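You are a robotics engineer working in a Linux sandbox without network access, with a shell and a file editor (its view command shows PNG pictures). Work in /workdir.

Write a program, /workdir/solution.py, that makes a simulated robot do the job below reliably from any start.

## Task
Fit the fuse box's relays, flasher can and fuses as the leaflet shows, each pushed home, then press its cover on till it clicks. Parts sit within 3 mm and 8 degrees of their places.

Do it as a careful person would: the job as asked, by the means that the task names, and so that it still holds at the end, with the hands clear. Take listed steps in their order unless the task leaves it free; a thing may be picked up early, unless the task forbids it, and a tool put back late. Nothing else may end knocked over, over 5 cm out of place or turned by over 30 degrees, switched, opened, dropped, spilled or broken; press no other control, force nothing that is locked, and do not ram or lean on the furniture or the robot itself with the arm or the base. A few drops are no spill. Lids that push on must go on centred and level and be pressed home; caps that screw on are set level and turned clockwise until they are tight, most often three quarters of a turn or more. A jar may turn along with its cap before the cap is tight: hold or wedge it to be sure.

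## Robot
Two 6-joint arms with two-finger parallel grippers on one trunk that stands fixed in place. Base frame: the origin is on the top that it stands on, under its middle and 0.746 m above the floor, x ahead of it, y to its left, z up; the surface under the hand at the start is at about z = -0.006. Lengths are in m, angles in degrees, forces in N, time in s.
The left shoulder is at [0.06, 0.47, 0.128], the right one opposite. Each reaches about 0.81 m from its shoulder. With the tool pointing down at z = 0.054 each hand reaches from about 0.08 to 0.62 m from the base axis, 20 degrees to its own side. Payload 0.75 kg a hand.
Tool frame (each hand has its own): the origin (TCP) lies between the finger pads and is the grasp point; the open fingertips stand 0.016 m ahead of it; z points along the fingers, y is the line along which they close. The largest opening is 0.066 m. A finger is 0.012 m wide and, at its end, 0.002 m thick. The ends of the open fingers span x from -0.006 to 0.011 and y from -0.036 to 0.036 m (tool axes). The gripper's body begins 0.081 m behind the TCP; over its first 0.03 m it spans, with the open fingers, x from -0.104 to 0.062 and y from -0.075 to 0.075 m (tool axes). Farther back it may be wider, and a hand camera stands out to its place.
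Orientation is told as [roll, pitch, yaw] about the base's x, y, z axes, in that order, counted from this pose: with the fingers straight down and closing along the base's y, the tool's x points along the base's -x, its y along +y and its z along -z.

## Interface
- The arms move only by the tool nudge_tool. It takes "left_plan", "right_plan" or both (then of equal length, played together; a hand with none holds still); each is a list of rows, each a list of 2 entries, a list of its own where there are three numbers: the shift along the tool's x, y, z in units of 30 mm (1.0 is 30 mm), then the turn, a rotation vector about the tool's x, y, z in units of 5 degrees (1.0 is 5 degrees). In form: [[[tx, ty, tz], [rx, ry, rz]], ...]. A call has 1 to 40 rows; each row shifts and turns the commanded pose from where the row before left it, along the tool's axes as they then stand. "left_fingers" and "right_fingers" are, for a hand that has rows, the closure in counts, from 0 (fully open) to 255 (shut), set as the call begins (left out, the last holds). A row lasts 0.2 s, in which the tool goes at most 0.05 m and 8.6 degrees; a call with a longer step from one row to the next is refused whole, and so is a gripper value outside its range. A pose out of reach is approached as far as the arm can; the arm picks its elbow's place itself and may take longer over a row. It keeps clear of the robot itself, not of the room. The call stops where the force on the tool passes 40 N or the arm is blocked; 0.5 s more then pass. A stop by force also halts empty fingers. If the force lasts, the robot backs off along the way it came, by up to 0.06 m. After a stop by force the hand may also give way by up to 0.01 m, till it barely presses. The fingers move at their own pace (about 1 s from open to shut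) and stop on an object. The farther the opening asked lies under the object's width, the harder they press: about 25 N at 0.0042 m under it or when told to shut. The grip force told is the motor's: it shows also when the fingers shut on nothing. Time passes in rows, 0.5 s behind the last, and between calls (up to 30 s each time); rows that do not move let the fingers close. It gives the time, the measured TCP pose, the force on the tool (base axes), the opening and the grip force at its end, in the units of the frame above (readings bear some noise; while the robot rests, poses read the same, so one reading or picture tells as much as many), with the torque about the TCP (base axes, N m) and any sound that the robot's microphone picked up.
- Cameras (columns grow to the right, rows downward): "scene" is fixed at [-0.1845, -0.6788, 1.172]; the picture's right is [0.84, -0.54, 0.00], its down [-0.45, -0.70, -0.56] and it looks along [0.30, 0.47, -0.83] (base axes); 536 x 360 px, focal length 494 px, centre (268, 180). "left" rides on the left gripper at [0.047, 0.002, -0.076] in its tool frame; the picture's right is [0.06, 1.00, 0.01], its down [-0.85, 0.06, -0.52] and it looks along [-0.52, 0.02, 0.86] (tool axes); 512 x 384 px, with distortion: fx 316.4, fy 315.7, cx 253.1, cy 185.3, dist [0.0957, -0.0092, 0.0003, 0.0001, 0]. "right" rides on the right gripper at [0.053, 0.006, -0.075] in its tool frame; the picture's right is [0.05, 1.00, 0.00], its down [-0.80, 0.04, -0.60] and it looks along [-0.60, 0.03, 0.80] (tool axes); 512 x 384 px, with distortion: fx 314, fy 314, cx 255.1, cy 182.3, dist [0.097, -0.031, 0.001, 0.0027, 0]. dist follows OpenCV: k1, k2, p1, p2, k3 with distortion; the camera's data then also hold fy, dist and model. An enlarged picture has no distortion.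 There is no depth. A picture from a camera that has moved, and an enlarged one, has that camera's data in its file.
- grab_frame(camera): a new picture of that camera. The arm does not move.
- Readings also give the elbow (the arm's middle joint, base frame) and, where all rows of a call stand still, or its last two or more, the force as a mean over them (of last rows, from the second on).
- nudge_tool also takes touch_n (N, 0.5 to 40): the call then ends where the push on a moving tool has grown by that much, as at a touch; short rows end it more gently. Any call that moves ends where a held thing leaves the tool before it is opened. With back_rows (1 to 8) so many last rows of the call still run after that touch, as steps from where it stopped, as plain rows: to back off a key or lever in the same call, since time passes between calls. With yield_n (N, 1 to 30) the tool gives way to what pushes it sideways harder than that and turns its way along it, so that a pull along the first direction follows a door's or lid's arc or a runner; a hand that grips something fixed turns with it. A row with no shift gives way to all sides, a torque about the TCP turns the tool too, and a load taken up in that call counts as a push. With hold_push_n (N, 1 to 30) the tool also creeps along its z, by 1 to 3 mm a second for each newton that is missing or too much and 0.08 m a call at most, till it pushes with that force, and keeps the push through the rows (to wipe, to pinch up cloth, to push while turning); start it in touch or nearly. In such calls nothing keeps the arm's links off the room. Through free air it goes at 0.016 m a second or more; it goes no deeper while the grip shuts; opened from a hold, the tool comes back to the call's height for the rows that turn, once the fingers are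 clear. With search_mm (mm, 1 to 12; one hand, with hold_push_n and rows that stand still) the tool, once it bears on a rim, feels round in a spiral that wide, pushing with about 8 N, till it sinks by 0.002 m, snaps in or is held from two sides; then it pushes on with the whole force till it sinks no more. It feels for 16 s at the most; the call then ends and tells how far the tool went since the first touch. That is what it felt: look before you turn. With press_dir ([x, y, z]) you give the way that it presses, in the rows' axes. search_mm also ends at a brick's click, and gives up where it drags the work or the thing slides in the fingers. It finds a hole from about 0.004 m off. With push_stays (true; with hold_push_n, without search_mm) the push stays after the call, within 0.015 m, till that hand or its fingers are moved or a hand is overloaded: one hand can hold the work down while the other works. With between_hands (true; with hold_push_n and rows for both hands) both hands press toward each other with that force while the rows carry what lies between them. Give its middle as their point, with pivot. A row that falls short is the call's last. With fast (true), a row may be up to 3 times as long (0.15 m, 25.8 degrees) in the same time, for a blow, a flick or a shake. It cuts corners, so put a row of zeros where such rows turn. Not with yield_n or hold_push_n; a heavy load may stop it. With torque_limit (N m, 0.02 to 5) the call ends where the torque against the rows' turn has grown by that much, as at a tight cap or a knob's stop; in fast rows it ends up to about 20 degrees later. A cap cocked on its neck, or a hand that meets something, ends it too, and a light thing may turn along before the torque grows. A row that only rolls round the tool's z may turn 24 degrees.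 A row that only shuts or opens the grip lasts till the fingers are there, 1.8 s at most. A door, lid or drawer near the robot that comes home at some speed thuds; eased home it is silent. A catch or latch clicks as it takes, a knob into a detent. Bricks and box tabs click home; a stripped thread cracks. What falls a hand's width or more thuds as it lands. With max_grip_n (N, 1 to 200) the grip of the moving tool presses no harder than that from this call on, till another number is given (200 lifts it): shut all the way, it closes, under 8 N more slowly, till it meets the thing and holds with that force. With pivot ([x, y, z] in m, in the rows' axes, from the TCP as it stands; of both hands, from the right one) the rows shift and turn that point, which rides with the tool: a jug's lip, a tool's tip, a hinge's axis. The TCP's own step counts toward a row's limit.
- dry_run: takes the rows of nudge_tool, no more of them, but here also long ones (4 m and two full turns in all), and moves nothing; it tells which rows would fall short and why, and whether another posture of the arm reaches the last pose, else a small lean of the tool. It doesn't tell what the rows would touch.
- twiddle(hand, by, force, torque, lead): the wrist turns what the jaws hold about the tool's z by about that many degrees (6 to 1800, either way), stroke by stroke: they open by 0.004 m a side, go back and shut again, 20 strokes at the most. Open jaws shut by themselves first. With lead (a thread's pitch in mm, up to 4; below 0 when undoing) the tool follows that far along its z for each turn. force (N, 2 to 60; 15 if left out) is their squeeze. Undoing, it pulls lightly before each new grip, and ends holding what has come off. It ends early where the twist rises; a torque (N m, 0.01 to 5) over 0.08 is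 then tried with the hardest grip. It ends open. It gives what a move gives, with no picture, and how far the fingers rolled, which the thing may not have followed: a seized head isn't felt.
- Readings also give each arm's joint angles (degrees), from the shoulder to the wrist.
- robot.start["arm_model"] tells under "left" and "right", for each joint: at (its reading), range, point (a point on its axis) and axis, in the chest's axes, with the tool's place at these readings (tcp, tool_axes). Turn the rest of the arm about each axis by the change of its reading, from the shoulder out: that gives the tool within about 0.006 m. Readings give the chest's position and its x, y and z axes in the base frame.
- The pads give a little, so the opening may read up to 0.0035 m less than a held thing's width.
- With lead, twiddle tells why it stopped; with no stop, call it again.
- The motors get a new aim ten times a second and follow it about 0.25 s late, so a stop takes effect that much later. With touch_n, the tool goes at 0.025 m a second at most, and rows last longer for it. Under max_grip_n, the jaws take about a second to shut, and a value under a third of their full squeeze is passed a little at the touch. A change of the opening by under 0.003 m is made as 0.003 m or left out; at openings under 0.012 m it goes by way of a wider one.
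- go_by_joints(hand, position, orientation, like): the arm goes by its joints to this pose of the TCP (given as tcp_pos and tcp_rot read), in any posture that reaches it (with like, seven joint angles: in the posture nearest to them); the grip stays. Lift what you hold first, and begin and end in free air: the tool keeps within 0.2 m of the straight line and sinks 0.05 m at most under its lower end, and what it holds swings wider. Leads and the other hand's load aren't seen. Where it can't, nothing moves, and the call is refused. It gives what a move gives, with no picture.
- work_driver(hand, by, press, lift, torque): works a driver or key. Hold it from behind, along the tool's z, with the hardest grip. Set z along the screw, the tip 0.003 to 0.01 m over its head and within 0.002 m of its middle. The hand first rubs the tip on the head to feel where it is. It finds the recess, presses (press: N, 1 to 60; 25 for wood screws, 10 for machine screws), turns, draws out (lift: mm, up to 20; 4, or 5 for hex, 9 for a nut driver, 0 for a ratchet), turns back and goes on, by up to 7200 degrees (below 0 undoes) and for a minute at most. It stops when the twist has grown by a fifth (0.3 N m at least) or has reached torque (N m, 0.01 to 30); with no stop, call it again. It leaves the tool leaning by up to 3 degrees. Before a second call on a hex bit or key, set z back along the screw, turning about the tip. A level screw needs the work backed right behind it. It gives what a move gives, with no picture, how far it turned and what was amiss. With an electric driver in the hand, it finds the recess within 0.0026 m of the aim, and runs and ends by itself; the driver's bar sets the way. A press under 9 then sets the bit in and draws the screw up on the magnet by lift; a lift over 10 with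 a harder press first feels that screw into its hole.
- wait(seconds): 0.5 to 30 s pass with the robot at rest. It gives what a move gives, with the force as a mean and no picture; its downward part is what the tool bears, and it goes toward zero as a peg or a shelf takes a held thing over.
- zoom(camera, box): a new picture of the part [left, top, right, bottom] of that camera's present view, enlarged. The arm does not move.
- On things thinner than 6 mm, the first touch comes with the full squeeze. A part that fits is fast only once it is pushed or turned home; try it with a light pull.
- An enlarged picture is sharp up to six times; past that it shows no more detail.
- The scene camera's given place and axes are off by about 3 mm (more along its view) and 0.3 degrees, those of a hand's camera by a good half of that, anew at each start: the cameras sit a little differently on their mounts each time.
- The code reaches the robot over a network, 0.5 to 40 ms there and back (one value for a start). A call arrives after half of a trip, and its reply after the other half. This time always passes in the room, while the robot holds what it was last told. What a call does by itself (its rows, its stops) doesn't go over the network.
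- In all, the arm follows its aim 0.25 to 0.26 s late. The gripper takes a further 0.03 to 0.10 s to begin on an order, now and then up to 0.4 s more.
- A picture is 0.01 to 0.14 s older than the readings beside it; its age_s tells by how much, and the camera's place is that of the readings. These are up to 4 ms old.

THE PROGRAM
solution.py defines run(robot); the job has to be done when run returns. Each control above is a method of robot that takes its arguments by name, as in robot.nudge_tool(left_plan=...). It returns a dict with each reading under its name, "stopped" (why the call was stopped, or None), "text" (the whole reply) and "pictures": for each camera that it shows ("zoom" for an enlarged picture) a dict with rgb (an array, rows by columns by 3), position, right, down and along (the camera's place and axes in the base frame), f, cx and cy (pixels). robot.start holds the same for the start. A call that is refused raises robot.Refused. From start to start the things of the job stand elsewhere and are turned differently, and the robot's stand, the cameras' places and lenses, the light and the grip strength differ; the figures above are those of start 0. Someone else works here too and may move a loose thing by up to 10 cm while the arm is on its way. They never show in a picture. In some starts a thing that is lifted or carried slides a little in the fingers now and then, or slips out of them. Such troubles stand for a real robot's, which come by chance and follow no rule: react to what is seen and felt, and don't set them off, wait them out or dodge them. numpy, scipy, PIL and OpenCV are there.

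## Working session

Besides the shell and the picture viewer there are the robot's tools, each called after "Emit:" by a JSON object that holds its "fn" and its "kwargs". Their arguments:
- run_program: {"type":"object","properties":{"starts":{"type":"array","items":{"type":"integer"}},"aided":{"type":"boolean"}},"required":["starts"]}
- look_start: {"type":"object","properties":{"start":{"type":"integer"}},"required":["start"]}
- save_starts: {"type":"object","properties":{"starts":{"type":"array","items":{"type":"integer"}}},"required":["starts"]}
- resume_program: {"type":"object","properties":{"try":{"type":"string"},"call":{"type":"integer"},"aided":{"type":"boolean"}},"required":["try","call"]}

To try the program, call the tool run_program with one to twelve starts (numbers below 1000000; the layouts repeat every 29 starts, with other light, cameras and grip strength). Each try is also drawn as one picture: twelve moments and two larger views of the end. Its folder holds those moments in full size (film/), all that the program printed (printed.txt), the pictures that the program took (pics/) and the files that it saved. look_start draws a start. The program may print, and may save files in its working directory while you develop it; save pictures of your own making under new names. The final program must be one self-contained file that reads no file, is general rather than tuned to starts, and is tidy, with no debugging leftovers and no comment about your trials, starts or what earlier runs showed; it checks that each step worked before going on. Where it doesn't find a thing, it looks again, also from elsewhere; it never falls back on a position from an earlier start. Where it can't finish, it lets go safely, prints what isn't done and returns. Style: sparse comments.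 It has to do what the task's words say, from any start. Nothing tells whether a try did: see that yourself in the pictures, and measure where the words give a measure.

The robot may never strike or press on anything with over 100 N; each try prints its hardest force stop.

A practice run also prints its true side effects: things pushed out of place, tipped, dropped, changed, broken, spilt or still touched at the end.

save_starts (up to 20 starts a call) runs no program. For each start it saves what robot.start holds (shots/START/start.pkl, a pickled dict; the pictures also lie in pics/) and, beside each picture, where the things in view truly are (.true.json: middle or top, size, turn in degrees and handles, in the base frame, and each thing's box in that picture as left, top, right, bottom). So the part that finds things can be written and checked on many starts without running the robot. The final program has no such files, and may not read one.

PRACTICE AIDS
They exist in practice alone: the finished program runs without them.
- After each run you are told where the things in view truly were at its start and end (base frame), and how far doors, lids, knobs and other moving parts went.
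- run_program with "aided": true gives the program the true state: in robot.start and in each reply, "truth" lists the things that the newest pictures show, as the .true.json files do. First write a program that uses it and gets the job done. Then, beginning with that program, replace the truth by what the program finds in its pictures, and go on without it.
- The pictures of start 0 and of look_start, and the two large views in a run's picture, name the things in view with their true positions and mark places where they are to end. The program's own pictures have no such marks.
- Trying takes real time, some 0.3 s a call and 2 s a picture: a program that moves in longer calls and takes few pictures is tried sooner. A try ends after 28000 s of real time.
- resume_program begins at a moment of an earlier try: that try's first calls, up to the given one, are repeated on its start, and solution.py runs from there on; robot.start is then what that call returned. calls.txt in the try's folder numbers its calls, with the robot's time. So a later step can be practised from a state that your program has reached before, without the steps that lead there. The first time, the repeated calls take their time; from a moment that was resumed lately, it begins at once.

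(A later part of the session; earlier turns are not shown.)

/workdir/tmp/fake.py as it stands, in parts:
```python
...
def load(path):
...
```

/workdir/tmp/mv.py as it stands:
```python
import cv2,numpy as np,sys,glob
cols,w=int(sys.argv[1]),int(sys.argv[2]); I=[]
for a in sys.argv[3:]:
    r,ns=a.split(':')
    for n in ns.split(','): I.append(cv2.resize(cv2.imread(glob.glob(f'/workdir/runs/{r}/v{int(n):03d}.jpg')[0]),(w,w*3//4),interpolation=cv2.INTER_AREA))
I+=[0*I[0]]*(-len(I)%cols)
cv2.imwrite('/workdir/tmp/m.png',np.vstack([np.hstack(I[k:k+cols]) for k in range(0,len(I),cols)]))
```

Emit:
{"fn": "run_program", "kwargs": {"starts": [249,244,245,253,257,258,259,260,278,248,251,252], "aided": true}}

```text
start 249: the program ran to its end; ended at 1105 s after 800 calls; force stops 0; side effects: none; picture: runs/028_start249/film.png
truly, at the start (base frame, m): fuse box middle [0.282, -0.239, 0.012], turned -158.0 degrees; red fuse middle [0.309, 0.065, 0.001], turned -2.0 degrees; yellow fuse middle [0.445, -0.055, 0.001], turned -175.0 degrees; yellow fuse middle [0.229, 0.012, 0.001], turned 15.0 degrees; green fuse middle [0.116, -0.128, 0.001], turned 3.0 degrees; blue fuse middle [0.034, -0.135, 0.001], turned 95.0 degrees; orange fuse middle [0.378, 0.101, 0.001], turned 172.0 degrees; green fuse middle [0.383, -0.067, 0.001], turned -111.0 degrees; yellow fuse middle [0.212, -0.379, 0.001], turned -176.0 degrees; orange fuse middle [0.075, 0.028, 0.001], turned 127.0 degrees; black relay middle [0.277, -0.374, 0.011], turned 149.0 degrees; white relay middle [0.265, -0.546, 0.011], turned -71.0 degrees; black relay middle [0.507, -0.402, 0.011], turned -159.0 degrees; flasher can middle [0.538, -0.467, 0.012], turned -143.0 degrees;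 black relay middle [0.365, -0.339, 0.011], turned -162.0 degrees; fuse box cover middle [0.464, -0.245, 0.028], turned 96.0 degrees
truly, at the end (base frame, m): fuse box middle [0.277, -0.242, 0.012], turned -158.0 degrees; red fuse middle [0.345, -0.189, 0.032], turned -158.0 degrees; yellow fuse middle [0.307, -0.206, 0.032], turned -158.0 degrees; yellow fuse middle [0.326, -0.197, 0.032], turned -158.0 degrees; green fuse middle [0.231, -0.238, 0.032], turned -158.0 degrees; blue fuse middle [0.269, -0.221, 0.032], turned -158.0 degrees; orange fuse middle [0.25, -0.229, 0.032], turned -158.0 degrees; green fuse middle [0.288, -0.213, 0.032], turned -158.0 degrees; yellow fuse middle [0.211, -0.246, 0.032], turned -158.0 degrees; orange fuse middle [0.192, -0.254, 0.032], turned -158.0 degrees; black relay middle [0.214, -0.295, 0.034], turned 22.0 degrees; white relay middle [0.323, -0.25, 0.034], turned 22.0 degrees; black relay middle [0.36, -0.234, 0.034], turned 22.0 degrees; flasher can middle [0.251, -0.281, 0.037], turned 22.0 degrees; black relay middle [0.287, -0.264, 0.035], turned 22.0 degrees; fuse box cover middle [0.277, -0.242, 0.048], turned -157.0 degrees
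Done: all parts are pushed home and the cover has clicked on.

start 244: the program ran to its end; ended at 2828 s after 2120 calls; force stops 0; side effects: none; picture: runs/028_start244/film.png
truly, at the start (base frame, m): fuse box middle [0.272, -0.035, 0.012], turned 85.0 degrees; red fuse middle [0.175, -0.069, 0.002], turned 34.0 degrees; yellow fuse middle [0.425, 0.309, 0.002], turned 83.0 degrees; yellow fuse middle [0.119, 0.049, 0.002], turned 134.0 degrees; green fuse middle [0.359, 0.271, 0.002], turned 168.0 degrees; blue fuse middle [0.288, 0.098, 0.002], turned -9.0 degrees; orange fuse middle [0.49, 0.09, 0.002], turned -106.0 degrees; green fuse middle [0.188, 0.094, 0.002], turned -12.0 degrees; yellow fuse middle [0.415, 0.101, 0.002], turned 133.0 degrees; orange fuse middle [0.13, 0.279, 0.002], turned 158.0 degrees; black relay middle [0.418, -0.181, 0.011], turned 180.0 degrees; white relay middle [0.476, -0.159, 0.011], turned 127.0 degrees; black relay middle [0.122, -0.129, 0.011], turned -88.0 degrees; flasher can middle [0.48, -0.046, 0.012], turned -88.0 degrees; black relay middle [0.154, -0.349, 0.011], turned -125.0 degrees; fuse box cover middle [0.388, -0.044, 0.027], turned -97.0 degrees
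truly, at the end (base frame, m): fuse box middle [0.176, 0.14, 0.012], turned 94.0 degrees; red fuse middle [0.203, 0.064, 0.031], turned 94.0 degrees; yellow fuse middle [0.202, 0.083, 0.031], turned 94.0 degrees; yellow fuse middle [0.194, 0.201, 0.031], turned -86.0 degrees; green fuse middle [0.199, 0.122, 0.031], turned -86.0 degrees; blue fuse middle [0.198, 0.142, 0.031], turned -86.0 degrees; orange fuse middle [0.192, 0.22, 0.031], turned -86.0 degrees; green fuse middle [0.195, 0.181, 0.031], turned -86.0 degrees; yellow fuse middle [0.2, 0.103, 0.031], turned -86.0 degrees; orange fuse middle [0.197, 0.162, 0.031], turned -86.0 degrees; black relay middle [0.159, 0.064, 0.033], turned -86.0 degrees; white relay middle [0.155, 0.102, 0.033], turned 94.0 degrees; black relay middle [0.154, 0.139, 0.034], turned -86.0 degrees; flasher can middle [0.151, 0.176, 0.035], turned -86.0 degrees; black relay middle [0.148, 0.214, 0.034], turned -86.0 degrees; fuse box cover middle [0.388, -0.043, 0.027], turned -97.0 degrees
Setback: the box isn't where it stood.
Setback: the fuse box wasn't found.
Setback: the fuse box wasn't found.
Setback: the fuse box wasn't found.
Setback: the can isn't where it lay.
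Setback: no can was found.
Setback: no can was found.
Setback: the fuse slid in the fingers.
Setback: the fuse slid in the fingers.
Setback: the fuse slid in the fingers.
Setback: the fuse slid in the fingers.
Setback: the fuse slid in the fingers.
Setback: the fuse slid in the fingers.
Setback: the fuse slid in the fingers.
Setback: the fuse slid in the fingers.
Setback: the fuse isn't where it lay.
Setback: the fuse isn't where it lay.
Setback: the fuse slid in the fingers.
Setback: stopped in row 3 (left hand): the held thing left the tool.
Setback: the fuse isn't where it lay.
Setback: the fuse slid in the fingers.
Not done: seats 4 are empty (1 to 5 take relays and can), and the cover is off.

start 245: the program ran to its end; ended at 841 s after 632 calls; force stops 0; side effects: none; picture: runs/028_start245/film.png
truly, at the start (base frame, m): fuse box middle [0.201, 0.026, 0.01], turned -25.0 degrees; red fuse middle [0.052, 0.13, 0.0], turned -66.0 degrees; yellow fuse middle [0.448, 0.23, 0.0], turned -146.0 degrees; yellow fuse middle [0.126, 0.188, 0.0], turned 77.0 degrees; green fuse middle [0.193, 0.195, 0.0], turned -156.0 degrees; blue fuse middle [0.491, 0.139, 0.0], turned -121.0 degrees; orange fuse middle [0.447, 0.158, 0.0], turned 37.0 degrees; yellow fuse middle [0.112, 0.262, 0.0], turned -45.0 degrees; orange fuse middle [0.178, 0.319, 0.0], turned 22.0 degrees; black relay middle [0.185, -0.098, 0.01], turned 27.0 degrees; white relay middle [0.356, -0.243, 0.01], turned -39.0 degrees; black relay middle [0.04, -0.162, 0.01], turned 28.0 degrees; flasher can middle [0.347, -0.154, 0.01], turned -16.0 degrees; black relay middle [0.213, -0.343, 0.01], turned -61.0 degrees; fuse box cover middle [0.389, -0.01, 0.026], turned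 -95.0 degrees; routing fork middle [0.402, 0.437, 0.031], turned -108.0 degrees
truly, at the end (base frame, m): fuse box middle [0.197, 0.02, 0.01], turned -24.0 degrees; red fuse middle [0.112, 0.032, 0.03], turned -24.0 degrees; yellow fuse middle [0.131, 0.024, 0.03], turned 156.0 degrees; yellow fuse middle [0.15, 0.016, 0.03], turned 156.0 degrees; green fuse middle [0.225, -0.018, 0.03], turned 156.0 degrees; blue fuse middle [0.187, -0.001, 0.03], turned 156.0 degrees; orange fuse middle [0.206, -0.009, 0.031], turned 156.0 degrees; green fuse middle [0.168, 0.007, 0.03], turned 156.0 degrees; yellow fuse middle [0.244, -0.026, 0.031], turned 156.0 degrees; orange fuse middle [0.263, -0.034, 0.03], turned 156.0 degrees; black relay middle [0.135, 0.075, 0.032], turned 156.0 degrees; white relay middle [0.17, 0.058, 0.033], turned -24.0 degrees; black relay middle [0.279, 0.011, 0.032], turned -24.0 degrees; flasher can middle [0.243, 0.028, 0.035], turned -24.0 degrees; black relay middle [0.207, 0.042, 0.033], turned -24.0 degrees; fuse box cover middle [0.197, 0.02, 0.046], turned 156.0 degrees
Done: all parts are pushed home and the cover has clicked on.

start 253: the program ran to its end; ended at 975 s after 722 calls; force stops 0; side effects: none; picture: runs/028_start253/film.png
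truly, at the start (base frame, m): fuse box middle [0.232, 0.008, 0.005], turned -98.0 degrees; red fuse middle [0.428, 0.281, -0.005], turned -137.0 degrees; yellow fuse middle [0.154, 0.18, -0.005], turned -71.0 degrees; yellow fuse middle [0.111, 0.045, -0.005], turned 58.0 degrees; green fuse middle [0.359, 0.354, -0.005], turned 28.0 degrees; blue fuse middle [0.124, 0.094, -0.005], turned -50.0 degrees; orange fuse middle [0.442, 0.12, -0.005], turned -79.0 degrees; green fuse middle [0.277, 0.34, -0.005], turned 14.0 degrees; yellow fuse middle [0.077, 0.237, -0.005], turned -160.0 degrees; orange fuse middle [0.389, 0.157, -0.005], turned 107.0 degrees; black relay middle [0.081, -0.102, 0.004], turned 52.0 degrees; white relay middle [0.312, -0.268, 0.004], turned -85.0 degrees; black relay middle [0.372, -0.181, 0.004], turned -9.0 degrees; flasher can middle [0.096, -0.249, 0.005], turned 178.0 degrees; black relay middle [0.174, -0.302, 0.004], turned -23.0 degrees; fuse box cover middle [0.352, -0.005, 0.021], turned -100.0 degrees
truly, at the end (base frame, m): fuse box middle [0.229, 0.009, 0.005], turned -99.0 degrees; red fuse middle [0.22, 0.094, 0.025], turned 81.0 degrees; yellow fuse middle [0.216, 0.073, 0.025], turned -99.0 degrees; yellow fuse middle [0.213, 0.053, 0.025], turned -99.0 degrees; green fuse middle [0.2, -0.027, 0.026], turned -99.0 degrees; blue fuse middle [0.207, 0.013, 0.025], turned -99.0 degrees; orange fuse middle [0.194, -0.068, 0.025], turned -99.0 degrees; green fuse middle [0.21, 0.033, 0.025], turned -99.0 degrees; yellow fuse middle [0.197, -0.048, 0.025], turned -99.0 degrees; orange fuse middle [0.203, -0.007, 0.025], turned -99.0 degrees; black relay middle [0.253, 0.006, 0.027], turned -99.0 degrees; white relay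 middle [0.259, 0.044, 0.027], turned -99.0 degrees; black relay middle [0.265, 0.082, 0.027], turned -99.0 degrees; flasher can middle [0.246, -0.033, 0.03], turned -99.0 degrees; black relay middle [0.241, -0.071, 0.027], turned 81.0 degrees; fuse box cover middle [0.229, 0.009, 0.041], turned 81.0 degrees
Setback: the relay isn't where it lay.
Done: all parts are pushed home and the cover has clicked on.

start 257: the program ran to its end; ended at 1034 s after 788 calls; force stops 0; side effects: none; picture: runs/028_start257/film.png
truly, at the start (base frame, m): fuse box middle [0.242, -0.061, 0.009], turned -98.0 degrees; yellow fuse middle [0.27, 0.261, -0.001], turned -42.0 degrees; yellow fuse middle [0.467, 0.045, -0.001], turned -110.0 degrees; green fuse middle [0.08, 0.032, -0.001], turned 147.0 degrees; blue fuse middle [0.395, 0.097, -0.001], turned 41.0 degrees; orange fuse middle [0.47, -0.072, -0.001], turned -58.0 degrees; yellow fuse middle [0.154, 0.156, -0.001], turned 82.0 degrees; orange fuse middle [0.449, 0.135, -0.001], turned 109.0 degrees; black relay middle [0.384, -0.287, 0.008], turned 1.0 degrees; white relay middle [0.054, -0.227, 0.008], turned -27.0 degrees; black relay middle [0.424, -0.21, 0.008], turned -1.0 degrees; flasher can middle [0.116, -0.171, 0.009], turned 20.0 degrees; black relay middle [0.355, -0.385, 0.008], turned 132.0 degrees; fuse box cover middle [0.362, -0.079, 0.025], turned -99.0 degrees; fuse block middle [0.28, 0.153, 0.005], turned -104.0 degrees; relay block middle [0.223, -0.296, 0.005], turned -86.0 degrees
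truly, at the end (base frame, m): fuse box middle [0.241, -0.065, 0.009], turned -98.0 degrees; red fuse middle [0.231, 0.016, 0.028], turned -98.0 degrees; yellow fuse middle [0.212, -0.121, 0.028], turned 82.0 degrees; yellow fuse middle [0.225, -0.023, 0.028], turned 82.0 degrees; green fuse middle [0.223, -0.043, 0.028], turned 82.0 degrees; blue fuse middle [0.22, -0.062, 0.028], turned -98.0 degrees; orange fuse middle [0.217, -0.082, 0.028], turned 82.0 degrees; green fuse middle [0.214, -0.102, 0.029], turned -98.0 degrees; orange fuse middle [0.209, -0.141, 0.028], turned 82.0 degrees; black relay middle [0.275, 0.006, 0.031], turned -98.0 degrees; white relay middle [0.269, -0.031, 0.031], turned -98.0 degrees; black relay middle [0.265, -0.069, 0.031], turned 82.0 degrees; flasher can middle [0.26, -0.106, 0.033], turned 82.0 degrees; black relay middle [0.254, -0.143, 0.031], turned 82.0 degrees; fuse box cover middle [0.241, -0.065, 0.044], turned -98.0 degrees; green connector holder middle [0.278, 0.399, 0.023], turned -39.0 degrees
Setback: the fuse isn't where it lay.
Done: all parts are pushed home and the cover has clicked on.

start 258: the program ran to its end; ended at 1133 s after 833 calls; force stops 0; side effects: none; picture: runs/028_start258/film.png
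truly, at the start (base frame, m): fuse box middle [0.236, -0.01, 0.013], turned -99.0 degrees; red fuse middle [0.237, 0.13, 0.002], turned 151.0 degrees; yellow fuse middle [0.119, -0.033, 0.002], turned -147.0 degrees; green fuse middle [0.389, 0.287, 0.002], turned -16.0 degrees; orange fuse middle [0.337, 0.048, 0.002], turned -144.0 degrees; green fuse middle [0.329, 0.268, 0.003], turned -93.0 degrees; yellow fuse middle [0.268, 0.322, 0.002], turned 150.0 degrees; orange fuse middle [0.324, 0.302, 0.002], turned -142.0 degrees; black relay middle [0.169, -0.338, 0.012], turned -28.0 degrees; white relay middle [0.137, 0.062, 0.012], turned 98.0 degrees; black relay middle [0.272, -0.319, 0.012], turned -14.0 degrees; flasher can middle [0.326, -0.099, 0.013], turned 99.0 degrees; black relay middle [0.33, -0.027, 0.012], turned 132.0 degrees; fuse box cover middle [0.452, 0.112, 0.029], turned -101.0 degrees; fuse block middle [0.305, 0.193, 0.008], turned -103.0 degrees; relay block middle [0.257, -0.213, 0.008], turned 86.0 degrees
truly, at the end (base frame, m): fuse box middle [0.233, -0.011, 0.013], turned -98.0 degrees; red fuse middle [0.223, 0.074, 0.033], turned -98.0 degrees; yellow fuse middle [0.202, -0.069, 0.033], turned -98.0 degrees; yellow fuse middle [0.217, 0.033, 0.033], turned -98.0 degrees; green fuse middle [0.213, 0.013, 0.033], turned -98.0 degrees; blue fuse middle [0.21, -0.008, 0.033], turned -98.0 degrees; orange fuse middle [0.207, -0.028, 0.033], turned -98.0 degrees; green fuse middle [0.205, -0.049, 0.033], turned -98.0 degrees; yellow fuse middle [0.219, 0.053, 0.033], turned 82.0 degrees; orange fuse middle [0.199, -0.09, 0.033], turned -98.0 degrees; black relay middle [0.257, -0.015, 0.035], turned -98.0 degrees; white relay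 middle [0.263, 0.024, 0.035], turned -98.0 degrees; black relay middle [0.269, 0.063, 0.035], turned -98.0 degrees; flasher can middle [0.251, -0.054, 0.038], turned 82.0 degrees; black relay middle [0.246, -0.093, 0.036], turned 82.0 degrees; fuse box cover middle [0.233, -0.011, 0.049], turned 82.0 degrees
Setback: stopped in row 13 (left hand): the held thing left the tool.
Setback: the fuse slid in the fingers.
Done: all parts are pushed home and the cover has clicked on.

start 259: the program ran to its end; ended at 861 s after 638 calls; force stops 0; side effects: none; picture: runs/028_start259/film.png
truly, at the start (base frame, m): fuse box middle [0.264, -0.002, 0.006], turned -86.0 degrees; red fuse middle [0.273, 0.375, -0.004], turned -170.0 degrees; yellow fuse middle [0.091, 0.02, -0.004], turned 113.0 degrees; yellow fuse middle [0.464, 0.16, -0.004], turned -67.0 degrees; green fuse middle [0.167, 0.046, -0.004], turned 12.0 degrees; blue fuse middle [0.176, -0.024, -0.004], turned -174.0 degrees; orange fuse middle [0.054, 0.097, -0.004], turned -125.0 degrees; green fuse middle [0.12, 0.122, -0.004], turned -154.0 degrees; yellow fuse middle [0.253, 0.298, -0.004], turned 128.0 degrees; orange fuse middle [0.375, 0.168, -0.004], turned 159.0 degrees; white relay middle [0.291, -0.336, 0.005], turned -69.0 degrees; black relay middle [0.171, -0.098, 0.005], turned 62.0 degrees; flasher can middle [0.171, -0.229, 0.006], turned 42.0 degrees; black relay middle [0.415, -0.168, 0.005], turned 136.0 degrees; fuse box cover middle [0.397, 0.03, 0.021], turned -76.0 degrees; fuse block middle [0.254, 0.209, 0.001], turned -83.0 degrees
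truly, at the end (base frame, m): fuse box middle [0.263, -0.009, 0.006], turned -86.0 degrees; red fuse middle [0.235, 0.068, 0.025], turned -86.0 degrees; yellow fuse middle [0.237, 0.049, 0.025], turned 94.0 degrees; yellow fuse middle [0.246, -0.071, 0.025], turned 94.0 degrees; green fuse middle [0.24, 0.009, 0.025], turned 94.0 degrees; blue fuse middle [0.241, -0.011, 0.025], turned 94.0 degrees; orange fuse middle [0.243, -0.031, 0.025], turned -86.0 degrees; green fuse middle [0.244, -0.051, 0.025], turned 94.0 degrees; yellow fuse middle [0.238, 0.029, 0.025], turned -86.0 degrees; orange fuse middle [0.247, -0.091, 0.025], turned -86.0 degrees; black relay middle [0.287, -0.008, 0.027], turned -86.0 degrees; white relay middle [0.283, 0.03, 0.028], turned -86.0 degrees; black relay middle [0.292, -0.083, 0.028], turned 94.0 degrees; flasher can middle [0.29, -0.045, 0.029], turned -86.0 degrees; black relay middle [0.281, 0.068, 0.027], turned 94.0 degrees; fuse box cover middle [0.263, -0.009, 0.041], turned -85.0 degrees
Setback: the fuse isn't where it lay.
Done: all parts are pushed home and the cover has clicked on.

start 260: the program ran to its end; ended at 1658 s after 1376 calls; force stops 1, the hardest at 42 N; side effects: none; picture: runs/028_start260/film.png
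truly, at the start (base frame, m): fuse box middle [0.249, -0.046, 0.013], turned -82.0 degrees; red fuse middle [0.44, 0.182, 0.002], turned -115.0 degrees; yellow fuse middle [0.274, 0.291, 0.002], turned 88.0 degrees; yellow fuse middle [0.304, 0.085, 0.002], turned -54.0 degrees; green fuse middle [0.13, 0.013, 0.002], turned -108.0 degrees; blue fuse middle [0.09, 0.287, 0.002], turned -6.0 degrees; orange fuse middle [0.406, 0.253, 0.002], turned 105.0 degrees; green fuse middle [0.322, 0.296, 0.002], turned -102.0 degrees; yellow fuse middle [0.08, 0.114, 0.002], turned -68.0 degrees; orange fuse middle [0.145, 0.087, 0.002], turned -102.0 degrees; black relay middle [0.045, -0.197, 0.012], turned -15.0 degrees; white relay middle [0.128, -0.169, 0.012], turned 18.0 degrees; black relay middle [0.436, -0.262, 0.012], turned 153.0 degrees; flasher can middle [0.391, -0.183, 0.012], turned -166.0 degrees; black relay middle [0.322, -0.334, 0.012], turned -37.0 degrees; fuse box cover middle [0.399, 0.005, 0.028], turned 90.0 degrees
truly, at the end (base frame, m): fuse box middle [0.317, -0.063, 0.013], turned 81.0 degrees; red fuse middle [0.326, -0.143, 0.031], turned 81.0 degrees; yellow fuse middle [0.347, -0.008, 0.031], turned 81.0 degrees; yellow fuse middle [0.329, -0.124, 0.032], turned 81.0 degrees; green fuse middle [0.345, -0.027, 0.031], turned 81.0 degrees; blue fuse middle [0.339, -0.066, 0.031], turned 81.0 degrees; orange fuse middle [0.341, -0.047, 0.031], turned 81.0 degrees; green fuse middle [0.335, -0.085, 0.031], turned 81.0 degrees; yellow fuse middle [0.332, -0.105, 0.032], turned 81.0 degrees; orange fuse middle [0.351, 0.011, 0.031], turned -99.0 degrees; black relay middle [0.306, 0.015, 0.033], turned -99.0 degrees; white relay middle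 [0.288, -0.096, 0.033], turned 81.0 degrees; black relay middle [0.294, -0.059, 0.034], turned -99.0 degrees; flasher can middle [0.3, -0.022, 0.036], turned 81.0 degrees; black relay middle [0.283, -0.133, 0.033], turned 81.0 degrees; fuse box cover middle [0.317, -0.063, 0.047], turned 81.0 degrees
Setback: the box isn't where it stood.
Setback: the can doesn't go into its place.
Setback: the fuse slid in the fingers.
Setback: the fuse slid in the fingers.
Setback: the fuse slid in the fingers.
Setback: the fuse slid in the fingers.
Setback: the fuse slid in the fingers.
Setback: the fuse slid in the fingers.
Setback: the fuse doesn't go into its place.
Setback: the fuse slid in the fingers.
Setback: the fuse doesn't go into its place.
Setback: stopped in row 4 (left hand): the force on the tool passed its limit at 42 N (the readings are from after the stop) (hand on the other arm).
Setback: the fuse isn't where it lay.
Setback: the fuse slid in the fingers.
Setback: the fuse slid in the fingers.
Setback: the cover isn't where it lay.
Done: all parts are pushed home and the cover has clicked on.

start 278: the program ran to its end; ended at 1187 s after 859 calls; force stops 0; side effects: none; picture: runs/028_start278/film.png
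truly, at the start (base frame, m): fuse box middle [0.282, -0.239, 0.012], turned -158.0 degrees; red fuse middle [0.309, 0.064, 0.001], turned -2.0 degrees; yellow fuse middle [0.445, -0.055, 0.001], turned -175.0 degrees; yellow fuse middle [0.229, 0.012, 0.001], turned 15.0 degrees; green fuse middle [0.116, -0.128, 0.001], turned 3.0 degrees; blue fuse middle [0.034, -0.135, 0.001], turned 95.0 degrees; orange fuse middle [0.378, 0.101, 0.001], turned 172.0 degrees; green fuse middle [0.383, -0.067, 0.001], turned -111.0 degrees; yellow fuse middle [0.212, -0.379, 0.001], turned -176.0 degrees; orange fuse middle [0.075, 0.028, 0.001], turned 127.0 degrees; black relay middle [0.277, -0.374, 0.011], turned 149.0 degrees; white relay middle [0.265, -0.546, 0.011], turned -71.0 degrees; black relay middle [0.507, -0.402, 0.011], turned -159.0 degrees; flasher can middle [0.538, -0.468, 0.012], turned -143.0 degrees; black relay middle [0.365, -0.339, 0.011], turned -162.0 degrees; fuse box cover middle [0.464, -0.245, 0.028], turned 96.0 degrees
truly, at the end (base frame, m): fuse box middle [0.273, -0.248, 0.012], turned -156.0 degrees; red fuse middle [0.34, -0.194, 0.032], turned -156.0 degrees; yellow fuse middle [0.321, -0.202, 0.032], turned -156.0 degrees; yellow fuse middle [0.302, -0.21, 0.032], turned -156.0 degrees; green fuse middle [0.226, -0.244, 0.032], turned -156.0 degrees; blue fuse middle [0.264, -0.227, 0.033], turned -156.0 degrees; orange fuse middle [0.188, -0.26, 0.033], turned -156.0 degrees; green fuse middle [0.283, -0.219, 0.032], turned -156.0 degrees; yellow fuse middle [0.207, -0.252, 0.032], turned -156.0 degrees; orange fuse middle [0.245, -0.235, 0.032], turned -156.0 degrees; black relay middle [0.283, -0.27, 0.035], turned 24.0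 degrees; white relay middle [0.319, -0.254, 0.034], turned 24.0 degrees; black relay middle [0.355, -0.238, 0.034], turned 24.0 degrees; flasher can middle [0.247, -0.286, 0.037], turned 24.0 degrees; black relay middle [0.211, -0.302, 0.035], turned 24.0 degrees; fuse box cover middle [0.273, -0.248, 0.048], turned -156.0 degrees
Setback: the fuse doesn't snap home.
Done: all parts are pushed home and the cover has clicked on.

start 248: the program ran to its end; ended at 1151 s after 853 calls; force stops 0; side effects: none; picture: runs/028_start248/film.png
truly, at the start (base frame, m): fuse box middle [0.263, 0.07, 0.011], turned -83.0 degrees; red fuse middle [0.008, 0.181, 0.0], turned 125.0 degrees; yellow fuse middle [0.457, 0.202, 0.0], turned 82.0 degrees; yellow fuse middle [0.266, 0.389, 0.0], turned -129.0 degrees; green fuse middle [0.1, 0.085, 0.0], turned -143.0 degrees; blue fuse middle [0.454, 0.258, 0.0], turned -53.0 degrees; orange fuse middle [0.178, 0.375, 0.0], turned -34.0 degrees; green fuse middle [0.402, 0.41, 0.0], turned -71.0 degrees; yellow fuse middle [0.475, 0.138, 0.0], turned 24.0 degrees; orange fuse middle [0.146, 0.165, 0.0], turned -68.0 degrees; black relay middle [0.042, -0.157, 0.01], turned 61.0 degrees; white relay middle [0.18, -0.092, 0.01], turned -57.0 degrees; black relay middle [0.163, -0.247, 0.01], turned 106.0 degrees; flasher can middle [0.174, -0.169, 0.01], turned 32.0 degrees; black relay middle [0.169, 0.08, 0.01], turned -129.0 degrees; fuse box cover middle [0.384, 0.065, 0.026], turned -83.0 degrees
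truly, at the end (base frame, m): fuse box middle [0.259, 0.075, 0.011], turned -86.0 degrees; red fuse middle [0.231, 0.154, 0.03], turned 94.0 degrees; yellow fuse middle [0.233, 0.134, 0.03], turned 94.0 degrees; yellow fuse middle [0.234, 0.114, 0.031], turned 94.0 degrees; green fuse middle [0.24, 0.033, 0.03], turned -86.0 degrees; blue fuse middle [0.237, 0.074, 0.03], turned -86.0 degrees; orange fuse middle [0.243, -0.007, 0.03], turned -86.0 degrees; green fuse middle [0.235, 0.094, 0.03], turned 94.0 degrees; yellow fuse middle [0.241, 0.013, 0.03], turned 94.0 degrees; orange fuse middle [0.239, 0.053, 0.03], turned 94.0 degrees; black relay middle [0.278, 0.154, 0.032], turned -86.0 degrees; white relay middle [0.28, 0.115, 0.032], turned -86.0 degrees; black relay middle [0.283, 0.077, 0.032], turned -86.0 degrees; flasher can middle [0.287, 0.038, 0.035], turned -86.0 degrees; black relay middle [0.289, 0.0, 0.032], turned 94.0 degrees; fuse box cover middle [0.259, 0.075, 0.046], turned 94.0 degrees
Setback: the fuse slid in the fingers.
Setback: the fuse slid in the fingers.
Setback: the fuse slid in the fingers.
Setback: the fuse slid in the fingers.
Done: all parts are pushed home and the cover has clicked on.

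start 251: the program ran to its end; ended at 1318 s after 983 calls; force stops 1, the hardest at 44 N; side effects: none; picture: runs/028_start251/film.png
truly, at the start (base frame, m): fuse box middle [0.203, -0.176, 0.008], turned -85.0 degrees; red fuse middle [0.355, -0.244, -0.002], turned -52.0 degrees; yellow fuse middle [0.155, 0.162, -0.002], turned -17.0 degrees; yellow fuse middle [0.472, -0.001, -0.002], turned 162.0 degrees; green fuse middle [0.088, 0.019, -0.002], turned 177.0 degrees; blue fuse middle [0.338, 0.178, -0.002], turned -67.0 degrees; orange fuse middle [0.175, -0.014, -0.002], turned 14.0 degrees; green fuse middle [0.416, -0.002, -0.002], turned -43.0 degrees; yellow fuse middle [0.286, -0.094, -0.002], turned 168.0 degrees; orange fuse middle [0.416, 0.16, -0.002], turned -50.0 degrees; black relay middle [0.467, -0.397, 0.008], turned -65.0 degrees; white relay middle [0.22, -0.426, 0.008], turned 97.0 degrees; black relay middle [0.282, -0.159, 0.008], turned -70.0 degrees; flasher can middle [0.327, -0.097, 0.008], turned 155.0 degrees; black relay middle [0.128, -0.3, 0.008], turned -127.0 degrees; fuse box cover middle [0.43, -0.182, 0.023], turned -81.0 degrees
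truly, at the end (base frame, m): fuse box middle [0.207, -0.186, 0.008], turned -81.0 degrees; red fuse middle [0.173, -0.112, 0.027], turned -81.0 degrees; yellow fuse middle [0.179, -0.151, 0.027], turned -81.0 degrees; yellow fuse middle [0.176, -0.132, 0.027], turned -81.0 degrees; green fuse middle [0.191, -0.227, 0.027], turned -81.0 degrees; blue fuse middle [0.185, -0.189, 0.028], turned -81.0 degrees; orange fuse middle [0.189, -0.208, 0.027], turned -81.0 degrees; green fuse middle [0.182, -0.17, 0.027], turned -81.0 degrees; yellow fuse middle [0.195, -0.247, 0.027], turned -81.0 degrees; orange fuse middle [0.197, -0.266, 0.027], turned -81.0 degrees; black relay middle [0.241, -0.255, 0.029], turned -81.0 degrees; white relay middle [0.224, -0.146, 0.029], turned 99.0 degrees; black relay middle [0.229, -0.182, 0.029], turned 99.0 degrees; flasher can middle [0.234, -0.219, 0.032], turned 99.0 degrees; black relay middle [0.217, -0.109, 0.029], turned 99.0 degrees; fuse box cover middle [0.207, -0.186, 0.042], turned 99.0 degrees
Setback: the relay doesn't snap home.
Setback: the box isn't where it stood.
Setback: stopped in row 3 (right hand): the force on the tool passed its limit at 44 N (the readings are from after the stop).
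Setback: the right hand missed the relay.
Done: all parts are pushed home and the cover has clicked on.

start 252: the program ran to its end; ended at 954 s after 703 calls; force stops 0; side effects: none; picture: runs/028_start252/film.png
truly, at the start (base frame, m): fuse box middle [0.196, -0.102, 0.01], turned 150.0 degrees; red fuse middle [0.197, 0.051, 0.0], turned -104.0 degrees; yellow fuse middle [0.353, 0.034, 0.0], turned 87.0 degrees; blue fuse middle [0.348, 0.229, 0.0], turned -87.0 degrees; orange fuse middle [0.472, -0.2, 0.0], turned 66.0 degrees; green fuse middle [0.434, 0.143, 0.0], turned -126.0 degrees; yellow fuse middle [0.476, -0.086, 0.0], turned 179.0 degrees; orange fuse middle [0.071, 0.144, 0.0], turned -108.0 degrees; black relay middle [0.398, -0.356, 0.009], turned -84.0 degrees; black relay middle [0.4, -0.291, 0.009], turned 58.0 degrees; flasher can middle [0.286, -0.412, 0.01], turned -112.0 degrees; black relay middle [0.133, -0.219, 0.009], turned -62.0 degrees; fuse box cover middle [0.372, -0.116, 0.025], turned -81.0 degrees; fuse block middle [0.292, 0.116, 0.006], turned -82.0 degrees; relay block middle [0.273, -0.303, 0.006], turned -92.0 degrees; fuse box leaflet middle [0.618, -0.089, 0.136], turned -90.0 degrees
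truly, at the end (base frame, m): fuse box middle [0.194, -0.105, 0.01], turned 150.0 degrees; red fuse middle [0.272, -0.126, 0.029], turned 150.0 degrees; yellow fuse middle [0.154, -0.056, 0.029], turned 150.0 degrees; yellow fuse middle [0.239, -0.106, 0.029], turned 150.0 degrees; green fuse middle [0.222, -0.096, 0.029], turned 150.0 degrees; blue fuse middle [0.205, -0.086, 0.03], turned 150.0 degrees; orange fuse middle [0.188, -0.076, 0.029], turned -30.0 degrees; green fuse middle [0.171, -0.066, 0.029], turned 150.0 degrees; yellow fuse middle [0.256, -0.116, 0.029], turned 150.0 degrees; orange fuse middle [0.137, -0.046, 0.029], turned 150.0 degrees; black relay middle [0.182, -0.125, 0.031], turned 150.0 degrees; white relay middle [0.214, -0.144, 0.032], turned 150.0 degrees; black relay middle [0.247, -0.163, 0.031], turned 150.0 degrees; flasher can middle [0.149, -0.107, 0.034], turned -30.0 degrees; black relay middle [0.118, -0.087, 0.031], turned 150.0 degrees; fuse box cover middle [0.194, -0.105, 0.045], turned -30.0 degrees
Setback: the fuse slid in the fingers.
Done: all parts are pushed home and the cover has clicked on.
```

```bash
cd /workdir; for r in 244 260; do echo == $r; grep -m1 -B16 -A3 "SETBACK" runs/028_start$r/log.txt | cut -c1-165; done
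```

```text
== 244
[280 403s] v099 280 own 0.76 0.77 [ 0.  -0.   0.   0.2 -0.1  0. ] [ 0.  -0.  -0.   0.3 -0.1  0. ]
[280 403s]   trim [-0.35 -0.59 -0.01 -0.45] height 6.4948
[281 405s]   lowered [-0.62  0.18 -1.34  0.43  0.54  0.01] [-0.6 -0.1  3.8]
[282 406s]   lowered [-0.88  0.25 -3.06  0.63  0.62  0.11] [-1.5  4.2  5.4]
[283 407s]   lowered [-0.78  0.22 -3.67  0.73  0.62  0.21] [-1.2  1.8  7.3]
[284 408s]   push 13.0 [-0.68  0.4   5.33  0.72  0.62  0.5 ] [ 1.2 -4.7 13.6] 0.0248 False
[285 409s]   push 18.0 [-0.68  0.15  4.33  0.62  0.63  0.5 ] [ 0.7 -2.7 14.8] 0.0248 False
[286 410s]   push 23.0 [-0.84  0.26  3.82  0.64  0.73  0.4 ] [-0.2 -0.3 17.9] 0.0248 False
[287 411s]   push 28.0 [-2.4   0.53  1.99  0.77  1.01 -0.  ] [-0.3 -1.  21. ] 0.0248 False
[288 412s]   push 33.0 [-2.66  0.76 -1.1   0.66  0.92 -0.01] [ 1.6 -4.4 22.8] 0.0252 False
[289 414s]   push 38.0 [-3.52  1.09 -5.52  0.87  1.   -0.11] [ 0.8 -5.9 24.7] 0.0252 False
[290 415s]   push 39 [ -3.63   0.85 -10.62   0.97   1.    -0.12] [ 2.3 -7.1 23.7] 0.0256 False
[292 416s] v100 292 box 0.51 n56 [ 1.2  1.4  0.   0.  -0.   0.7]
[292 416s] NOTE no snap [ -4.4    0.3  -10.87]
[294 418s]   low [0. 0.] left err [ 0.04  1.88 -2.26  0.58  0.22 -0.28] F [  4.6 -10.3  -0.6] lag [ 0.01 -2.6  -0.61  0.08 -0.67 -0.39] gap 0.0256
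[295 418s] v101 295 box 0.27 n88 [ 2.1 -0.3 -1.  -0.   0.   1.3]
[295 418s] SETBACK the box isn't where it stood
[299 423s] === SEAT 3 can checkpoint 299
[302 428s] v102 302 find box 0.33
[304 430s] v103 304 find box 0.29
== 260
[303 435s]   low [0. 0.] right err [-0.14 -0.87  0.51 -0.1   0.2   0.04] F [0.7 0.5 2.2] lag [-0.03 -0.55 -0.11 -0.13 -0.35 -0.12] gap 0.0248
[304 435s] v113 304 box 0.61 n98 [ 0.2  0.   1.  -0.   0.1  0. ]
[304 435s] v114 304 own 0.75 0.76 [-0.   0.   0.2 -0.1 -0.1 -0. ] [-0.1  0.   0.4 -0.2 -0.  -0. ]
[304 435s]   trim [ 0.76  2.08  0.01 -0.08] height 6.0562
[305 436s]   trim [-0.09 -0.67 -0.01 -0.03] height 6.6493
[306 438s]   lowered [-0.27 -1.02 -1.7  -0.62  0.39  0.02] [-1.9 -2.8  2.4]
[307 438s]   lowered [-0.1  -1.07 -3.18 -0.94  0.55  0.02] [-3.5 -6.3  4. ]
[308 440s]   push 13.0 [ 0.11 -0.94  5.49 -0.84  0.56  0.02] [ 1.5  2.9 11. ] 0.0248 False
[309 441s]   push 18.0 [-0.04 -0.9   4.4  -0.95  0.65 -0.08] [-2.6  0.2 13.5] 0.0248 False
[310 442s]   push 23.0 [-0.19 -0.74  3.39 -0.84  0.56 -0.09] [-0.2 -0.6 16.9] 0.0248 False
[311 443s]   push 28.0 [-0.98 -1.25  0.79 -0.85  0.56 -0.19] [ 0.8  1.7 17.7] 0.0248 False
[312 444s]   push 33.0 [-1.29 -1.12 -1.78 -0.97  0.74 -0.19] [ 0.9  2.4 20.1] 0.0252 False
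[313 445s]   push 38.0 [-2.03 -1.33 -7.07 -1.08  0.82  0.3 ] [ 1.8  4.3 22.4] 0.0256 False
[315 446s] v115 315 box 0.60 n50 [ 1.8 -0.7  1.4  0.  -0.  -0.5]
[315 446s] NOTE no snap [-3.1  -0.19 -6.94]
[319 450s] v116 319 box 0.49 n145 [-1.8  0.1  1.2  0.1  0.1  0.3]
[319 450s] SETBACK the box isn't where it stood
[323 454s] === SEAT 3 can checkpoint 323
[325 455s] v117 325 find box 0.79
[325 455s] search [ 0.28 -0.08] 0.15 1 {'can'}
```

```bash
cd /workdir; python - <<'E'
import pickle,numpy as np
for r in (244,260,251):
    D=pickle.load(open(f'runs/028_start{r}/data.pkl','rb')); last=None; print(r)
    for v in D['views']:
        for t in v['truth'] or []:
            if t['name']=='fuse box' and 'centre' in t:
                p=np.r_[np.array(t['centre'])*1000,t.get('yaw',0),t.get('tilt',0)]
                if last is None or np.abs(p-last).max()>5: print('  ',v['n'],v['tag'],p.round()); last=p
E
```

```text
244
   2  [272. -35.  12.  85.   0.]
   295 insert [274. -28.  31.  85.   7.]
   302 recover [302. 347. 186. 139.   7.]
   370 lay [195. 133.  24.  87.  13.]
   888 pick [197. 133.  23.  93.  14.]
   916 insert [197. 132.  29.  95.   9.]
   936 insert [195. 134.  23.  94.  13.]
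   1544 insert [194. 133.  30.  91.  10.]
   1557 insert [187. 139.  32.  92.  12.]
   1571 recover [185. 141.  21.  93.  12.]
   1588 insert [178. 134.  12.  93.   0.]
   2067 pick [177. 140.  12.  94.   0.]
260
   2  [249. -46.  13. -82.   0.]
   397 insert [ 290. -118.   57.   77.   11.]
   401 insert [ 291. -119.   28.   78.    4.]
   469 recover [ 293. -113.   25.   74.    6.]
   522 insert [ 290. -112.   31.   78.    1.]
   531 recover [ 290. -110.   25.   78.    6.]
   554 insert [ 294. -101.   24.   79.    6.]
   586 insert [296. -95.  24.  79.   6.]
   596 insert [298. -88.  23.  78.   6.]
   732 insert [304. -82.  23.  75.   5.]
   887 insert [306. -88.  23.  74.   6.]
   1056 insert [309. -81.  23.  77.   5.]
   1060 insert [314. -72.  22.  79.   5.]
   1080 insert [317. -66.  22.  80.   5.]
   1082 insert [318. -62.  13.  81.   0.]
251
   2  [ 203. -176.    8.  -85.    0.]
   432 insert [ 205. -179.   19.  -82.    6.]
   439 recover [ 207. -182.    8.  -82.    0.]
```

```bash
cd /workdir; for f in runs/0[12]*/log.txt; do case $f in *027_start249*) continue;; esac; awk -v f=$f '/=== SEAT/{k=$6} /NOTE no snap/{s=f" "k" "$0; w=1; n=0} w&&/  push/{n++} w&&(/SOUND snap/||/SETBACK/){sub("runs/","",s); sub("/log.txt","",s); print s" -> pushes "n" "$0; w=0}' $f; done | cut -c1-170; echo; grep -m1 -B30 -A3 "SETBACK" runs/028_start251/log.txt | grep -v "trim\|SEAT" | cut -c1-135
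```

```text
020_start10 fuse [624 854s] NOTE no snap [-0.41  0.75 -2.55] -> pushes 15 [662 896s] SETBACK the fuse doesn't snap home
020_start10 fuse [1270 1693s] NOTE no snap [-0.36  0.12 -4.63] -> pushes 12 [1301 1727s] SETBACK the fuse doesn't snap home
020_start10 fuse [1482 1956s] NOTE no snap [-3.74 -0.19 -9.04] -> pushes 10 [1513 1989s] SETBACK the fuse doesn't snap home
020_start10 fuse [1700 2196s] NOTE no snap [-1.61 -0.5  -6.55] -> pushes 11 [1734 2232s] SETBACK the fuse doesn't snap home
020_start22 fuse [400 559s] NOTE no snap [-1.63  2.9   5.58] -> pushes 3 [423 584s] SOUND snap
021_start29 can [402 542s] NOTE no snap [ -1.26  -0.32 -11.16] -> pushes 2 [413 553s] SOUND snap
021_start48 can [407 573s] NOTE no snap [-1.66 -0.43 -8.94] -> pushes 3 [419 586s] SOUND snap
022_start13 can [368 486s] NOTE no snap [  0.68   2.49 -10.28] -> pushes 0 [377 495s] SOUND snap
022_start20 can [347 470s] NOTE no snap [-1.37 -3.14 -7.99] -> pushes 1 [359 482s] SOUND snap
022_start21 fuse [369 524s] NOTE no snap [-2.13  0.05 -4.45] -> pushes 0 [381 536s] SOUND snap
027_start242 fuse [445 632s] NOTE no snap [ 0.62  0.13 -5.97] -> pushes 0 [453 640s] SOUND snap
028_start244 can [292 416s] NOTE no snap [ -4.4    0.3  -10.87] -> pushes 0 [295 418s] SETBACK the box isn't where it stood
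028_start251 relay [384 524s] NOTE no snap [ 0.85 -0.06  6.5 ] -> pushes 2 [401 542s] SETBACK the relay doesn't snap home
028_start251 relay [429 575s] NOTE no snap [-4.35 -0.38 -5.5 ] -> pushes 0 [432 577s] SETBACK the box isn't where it stood
028_start251 relay [473 625s] NOTE no snap [ 0.01 -1.01 -5.07] -> pushes 1 [489 642s] SETBACK the right hand missed the relay
028_start258 relay [354 471s] NOTE no snap [ 0.04 -2.09 -0.24] -> pushes 0 [363 481s] SOUND snap
028_start260 can [315 446s] NOTE no snap [-3.1  -0.19 -6.94] -> pushes 0 [319 450s] SETBACK the box isn't where it stood
028_start278 fuse [549 774s] NOTE no snap [-0.11 -0.08 -4.43] -> pushes 5 [568 793s] SETBACK the fuse doesn't snap home

[367 506s] v148 367 box 0.75 n57 [-0.3  0.   1.2 -0.1  0.   0. ]
[367 506s] v149 367 own 0.84 0.84 [-0.1  0.   0.2  0.1 -0.1  0. ] [-0.1  0.   0.3  0.1 -0.1  0.1]
[371 511s]   lowered [-1.43 -0.88 -2.04 -0.66  1.08  0.04] [-2.3 -1.7  6.7]
[372 512s]   lowered [-1.4  -0.81 -2.04 -0.68  1.18  0.14] [-1.6 -3.4  9.3]
[373 513s]   push 13.0 [-1.12 -0.81  8.03 -0.51  1.41  0.03] [ 2.2  1.9 15.5] 0.0248 False
[374 514s]   push 18.0 [-0.95 -1.04  7.83 -0.59  1.3   0.04] [ 1.2  0.1 19.3] 0.0248 False
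[375 516s]   push 23.0 [-0.8  -1.02  7.73 -0.58  1.2  -0.06] [ 0.8  0.6 20.9] 0.0248 False
[376 517s]   push 28.0 [-0.81 -0.71  7.33 -0.57  1.2  -0.06] [ 1.2  0.8 23.8] 0.0248 False
[377 518s]   push 33.0 [-0.31 -0.67  7.02 -0.54  1.   -0.16] [ 1.3 -0.4 25.1] 0.0248 False
[378 519s]   push 38.0 [ 0.18 -0.73  6.72 -0.44  1.02 -0.06] [ 2.9  0.6 27.2] 0.0248 False
[379 520s]   push 39 [ 0.86 -0.76  6.62 -0.31  0.84 -0.06] [ 4.5  2.6 27.4] 0.0248 False
[380 521s]   push 39 [ 0.86 -0.76  6.62 -0.31  0.84 -0.06] [ 4.5  2.2 27.5] 0.0248 False
[381 522s]   push 39 [ 0.86 -0.75  6.52 -0.31  0.84 -0.06] [ 3.4  2.8 26.2] 0.0248 False
[382 523s]   push 39 [ 0.77 -0.86  6.52 -0.31  0.84 -0.06] [ 4.2  3.6 26.5] 0.0248 False
[384 524s] v150 384 box 0.81 n44 [-0.5 -0.3  0.9 -0.  -0.   0.1]
[384 524s] NOTE no snap [ 0.85 -0.06  6.5 ]
[388 528s] v151 388 box 0.65 n135 [ 0.4  0.   1.2 -0.1  0.1 -0.1]
[390 530s]   in right err [ 0.08  0.29  0.71 -0.22  0.23 -0.11] F [ 0.2 -0.7  2. ] lag [-0.27 -0.39  0.3   0.28 -0.66 -0.17] gap 0.0
[392 533s]   lowered [-0.87  1.06 -2.8  -0.44  1.02 -0.09] [-0.2 -0.3  1.2]
[393 534s]   push 13.0 [-4.07 -2.23 -4.   -1.13  1.52 -0.07] [-0.1  1.   3.2] 0.0 False
[394 535s]   push 18.0 [ -5.74  -3.78 -11.11  -1.46   1.78  -0.13] [-0.2  0.2  4.6] 0.0 False
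[398 538s] v152 398 box 0.69 n119 [ 0.7  0.1  0.6 -0.   0.   0.6]
[400 541s]   in right err [-1.16  0.6  -0.4  -0.02  0.18  0.29] F [0.1 0.1 1.7] lag [ 0.23 -0.12 -0.21 -0.17 -0.15  0.62] gap 0.0352
[401 542s]   grip head 0.0248 0.0259
[401 542s] SETBACK the relay doesn't snap home
[405 546s] meet side 1.4209 [0.26 0.   0.11] [ 56.35   8.9  109.88  49.84  30.88  16.55] [ -59.74   11.95  106.75  -44.25   29.56 -113.
[408 551s] v153 408 giver 0.17 0.08 [-0.1 -0.1  0.2 -0.4 -0.4  0. ]
```

```bash
cd /workdir; grep -m1 -B30 "SETBACK" runs/028_start278/log.txt | grep -v "trim\|SEAT" | cut -c1-125; sed -n 1,62p src/f_box.py
```

```text
[530 748s] meet side 1.3477 [0.26 0.   0.12] [ 57.81   9.3  108.79  44.14  31.8   22.  ] [ -58.89   11.98  106.47  -44.75   3
[533 754s] v168 533 giver 0.77 0.80 [ 1.3 -1.2 -1.1  1.   0.2  0.3]
[534 754s] v169 534 mine 0.73 [-1.4  0.1  1.3 -0.9  1.1 -0.1]
[537 761s] v170 537 box 0.71 n162 [-19.6  -8.3   0.1   0.    0.1   0.3]
[537 761s]   print 0.0 0.9165 <green fuse tilt 1>
[539 764s]   low [0. 0.] right err [ 0.87 -0.99 -2.55 -0.29 -0.06 -0.21] F [0.  0.1 2.2] lag [-0.27 -0.41  0.23  0.16 -0.33 -
[540 764s] v171 540 box 0.61 n122 [-0.2 -0.2 -0.2  0.1 -0.1 -0.6]
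[540 764s]   print 0.0 0.9143 <green fuse tilt 1>
[541 766s]   lowered [ 0.07 -0.09 -3.94 -0.54  0.84 -0.04] [-0.2  0.6  2.8]
[542 767s]   push 13.0 [-1.68 -2.16  0.47 -1.02  1.38  0.13] [0.8 1.1 2.7] 0.0078 False
[543 768s]   push 18.0 [-2.1  -2.31 -1.44 -0.89  1.31  0.22] [-1.8 -1.5 23.4] 0.0078 False
[544 769s]   push 23.0 [-1.81 -2.19 -1.95 -0.82  1.13  0.11] [-2.3 -2.9 30.8] 0.0078 False
[545 770s]   push 26.9784 [-2.55 -2.39 -2.96 -0.78  1.04  0.1 ] [-1.8  0.2 27.4] 0.0078 False
[546 771s]   push 31.9784 [-2.32 -2.45 -4.66 -0.69  1.07  0.09] [-2.7 -1.4 30.8] 0.0067 False
[547 772s]   push 36.0286 [-2.32 -2.45 -4.76 -0.69  1.07  0.09] [-2.6 -4.3 33.8] 0.0067 False
[549 774s] v172 549 box 0.67 n83 [-1.7 -2.1 -0.4 -0.   0.   0.8]
[549 774s] NOTE no snap [-0.11 -0.08 -4.43]
[553 777s] v173 553 box 0.63 n175 [ 0.1  0.2 -0.2  0.1 -0.1 -0. ]
[555 780s]   in right err [ 0.29  0.1  -1.12 -0.22  0.3  -0.03] F [-0.6  0.1  2.5] lag [ 0.2  -0.44  0.39 -0.12 -0.62  0.41] 
[556 781s]   lowered [ 0.4   0.26 -3.53 -0.83  0.88  0.02] [-0.2 -1.7  1. ]
[557 782s]   push 13.0 [-0.05 -0.08 -1.63 -1.05  1.11  0.01] [-0.5  0.6 11. ] 0.0 False
[558 783s]   push 18.0 [ 0.04 -0.14 -1.73 -0.84  0.88  0.  ] [-1.4 -1.1 19.3] 0.0 False
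[559 784s]   push 23.0 [ 0.04 -0.14 -1.73 -0.84  0.88  0.  ] [ 0.1 -0.7 25.3] 0.0 False
[560 786s]   push 28.0 [ 0.04 -0.14 -1.73 -0.84  0.88  0.  ] [ 0.2  0.2 29. ] 0.0 False
[561 787s]   push 33.0 [ 0.16 -0.14 -1.74 -0.8   0.79  0.  ] [-1.   0.  35.1] 0.0 False
[565 790s] v174 565 box 0.59 n171 [ 0.1 -0.   0.4  0.  -0.   0.2]
[567 792s]   in right err [-1.53 -0.85 -0.34 -0.15  0.09  0.37] F [-0.7 -0.9  1.2] lag [ 0.03 -0.21  0.08  0.04 -0.33  0.25] 
[568 793s]   grip head 0.0078 0.0067
[568 793s] SETBACK the fuse doesn't snap home
# ---------------------------------------------------------------- the box, and the arms' true geometry

class Box:
    def __init__(self):
        self.T = self.seen = None
        self.scale, self.fitted = 0.96, {}
        self.lost, self.false_alarms = False, 0

    def shape(self, spacing=4.0):
        return box_shape(self.scale, tuple(self.fitted.get(seat) for seat in range(len(SEATS))), spacing)

    def seat(self, seat):
        return self.seen @ shift((-Z * LEDGE if seat == COVER else np.r_[SEATS[seat], 0]) * self.scale * MM)

    def corners(self):
        return apply(self.T, np.array(list(itertools.product((-107, 107), (-51, 51), (-30, 0)))) * self.scale * MM)

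    def blocks(self):
        return [bounds(self.T, corners) for corners in self.shape().corners]

    def search(self, view, middle, table):
        """The best fit anywhere within 0.2 m of a place."""
        deck = shift(np.r_[middle[:2], table + BOX_HEIGHT * self.scale * MM])
        coarse, fine = self.shape(9), self.shape()
        plan = view.facing(deck, (0.3, 0.3), 900)
        poses = [shift(Z * dz) @ deck @ turn(Z * yaw) for yaw in range(0, 360, 4) for dz in (-0.012, 0.012)]
        guesses = [T for _, T, _ in slide(plan, coarse, poses, 0.2, 0.003, 6)]
        return max((refine(view, fine, T @ turn(Z * flip), belief(0.03, 5), 0.006, rounds=7)
                    for T in guesses for flip in (0, 180)), key=lambda fit: fit.score)

    def match(self, view, reach, turns=(0,), prior=belief(0.02, 4)):
        """The best fit near the place where the box is thought to be."""
        shape = self.shape()
        guesses = [T for _, T, _ in slide(view, shape, [self.T @ turn(Z * yaw) for yaw in turns], reach, 0.002, 3)]
        guesses += [guesses[0] @ shift(X * x * self.scale) for x in (-0.021, 0.021)] if reach > 0.01 else [self.T]
        return max((refine(view, shape, T, prior, 0.004, self.T, 6) for T in guesses), key=lambda fit: fit.score)

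    def place(self, T):
        self.T, self.seen = pose(rot(Z * heading(T[:, 0])), np.r_[T[:2, 3], self.T[2, 3]]), T
        self.lost = False

    def follow(self, view, reach, least=0.52):
        """Updates the box's pose from a picture; gives whether it was there, or None if too little of it is in view."""
        if view.shows(view.outline(self.shape(), self.T)[2]).sum() < 30:
            return None
        fit = self.match(view, reach, (-2, 0, 2), belief([0.003, 0.003, 0.001], [0.2, 0.2, 1.5]))
        show(view, [(self.shape(), fit.T)], f"box {fit.score:.2f} n{len(fit.support)} {dv(fit.T, self.T).round(1)}")  #dbg
        found = fit.score > least - 0.04 * min(self.false_alarms, 3)
        if found:
            self.place(fit.T)
        return found


def fit_fingers(arm, view, prior):
    """Where an arm's fingers are in a picture, in that arm's tool frame."""
    view = view.within(arm.tool)
    view.hidden, view.channels = 0 * view.hidden, {}
    shape = finger_shape(arm.gap)
    guess = slide(view, shape, [np.eye(4)], 0.005, 0.0005, 1)[0][1]
    return refine(view, shape, guess, prior, 0.001, anchor=np.eye(4))
```

```bash
cd /workdir; python tmp/mv.py 4 400 028_start251:148,150,151,152,153 028_start278:170,171,173
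```

```text
(no output)
```

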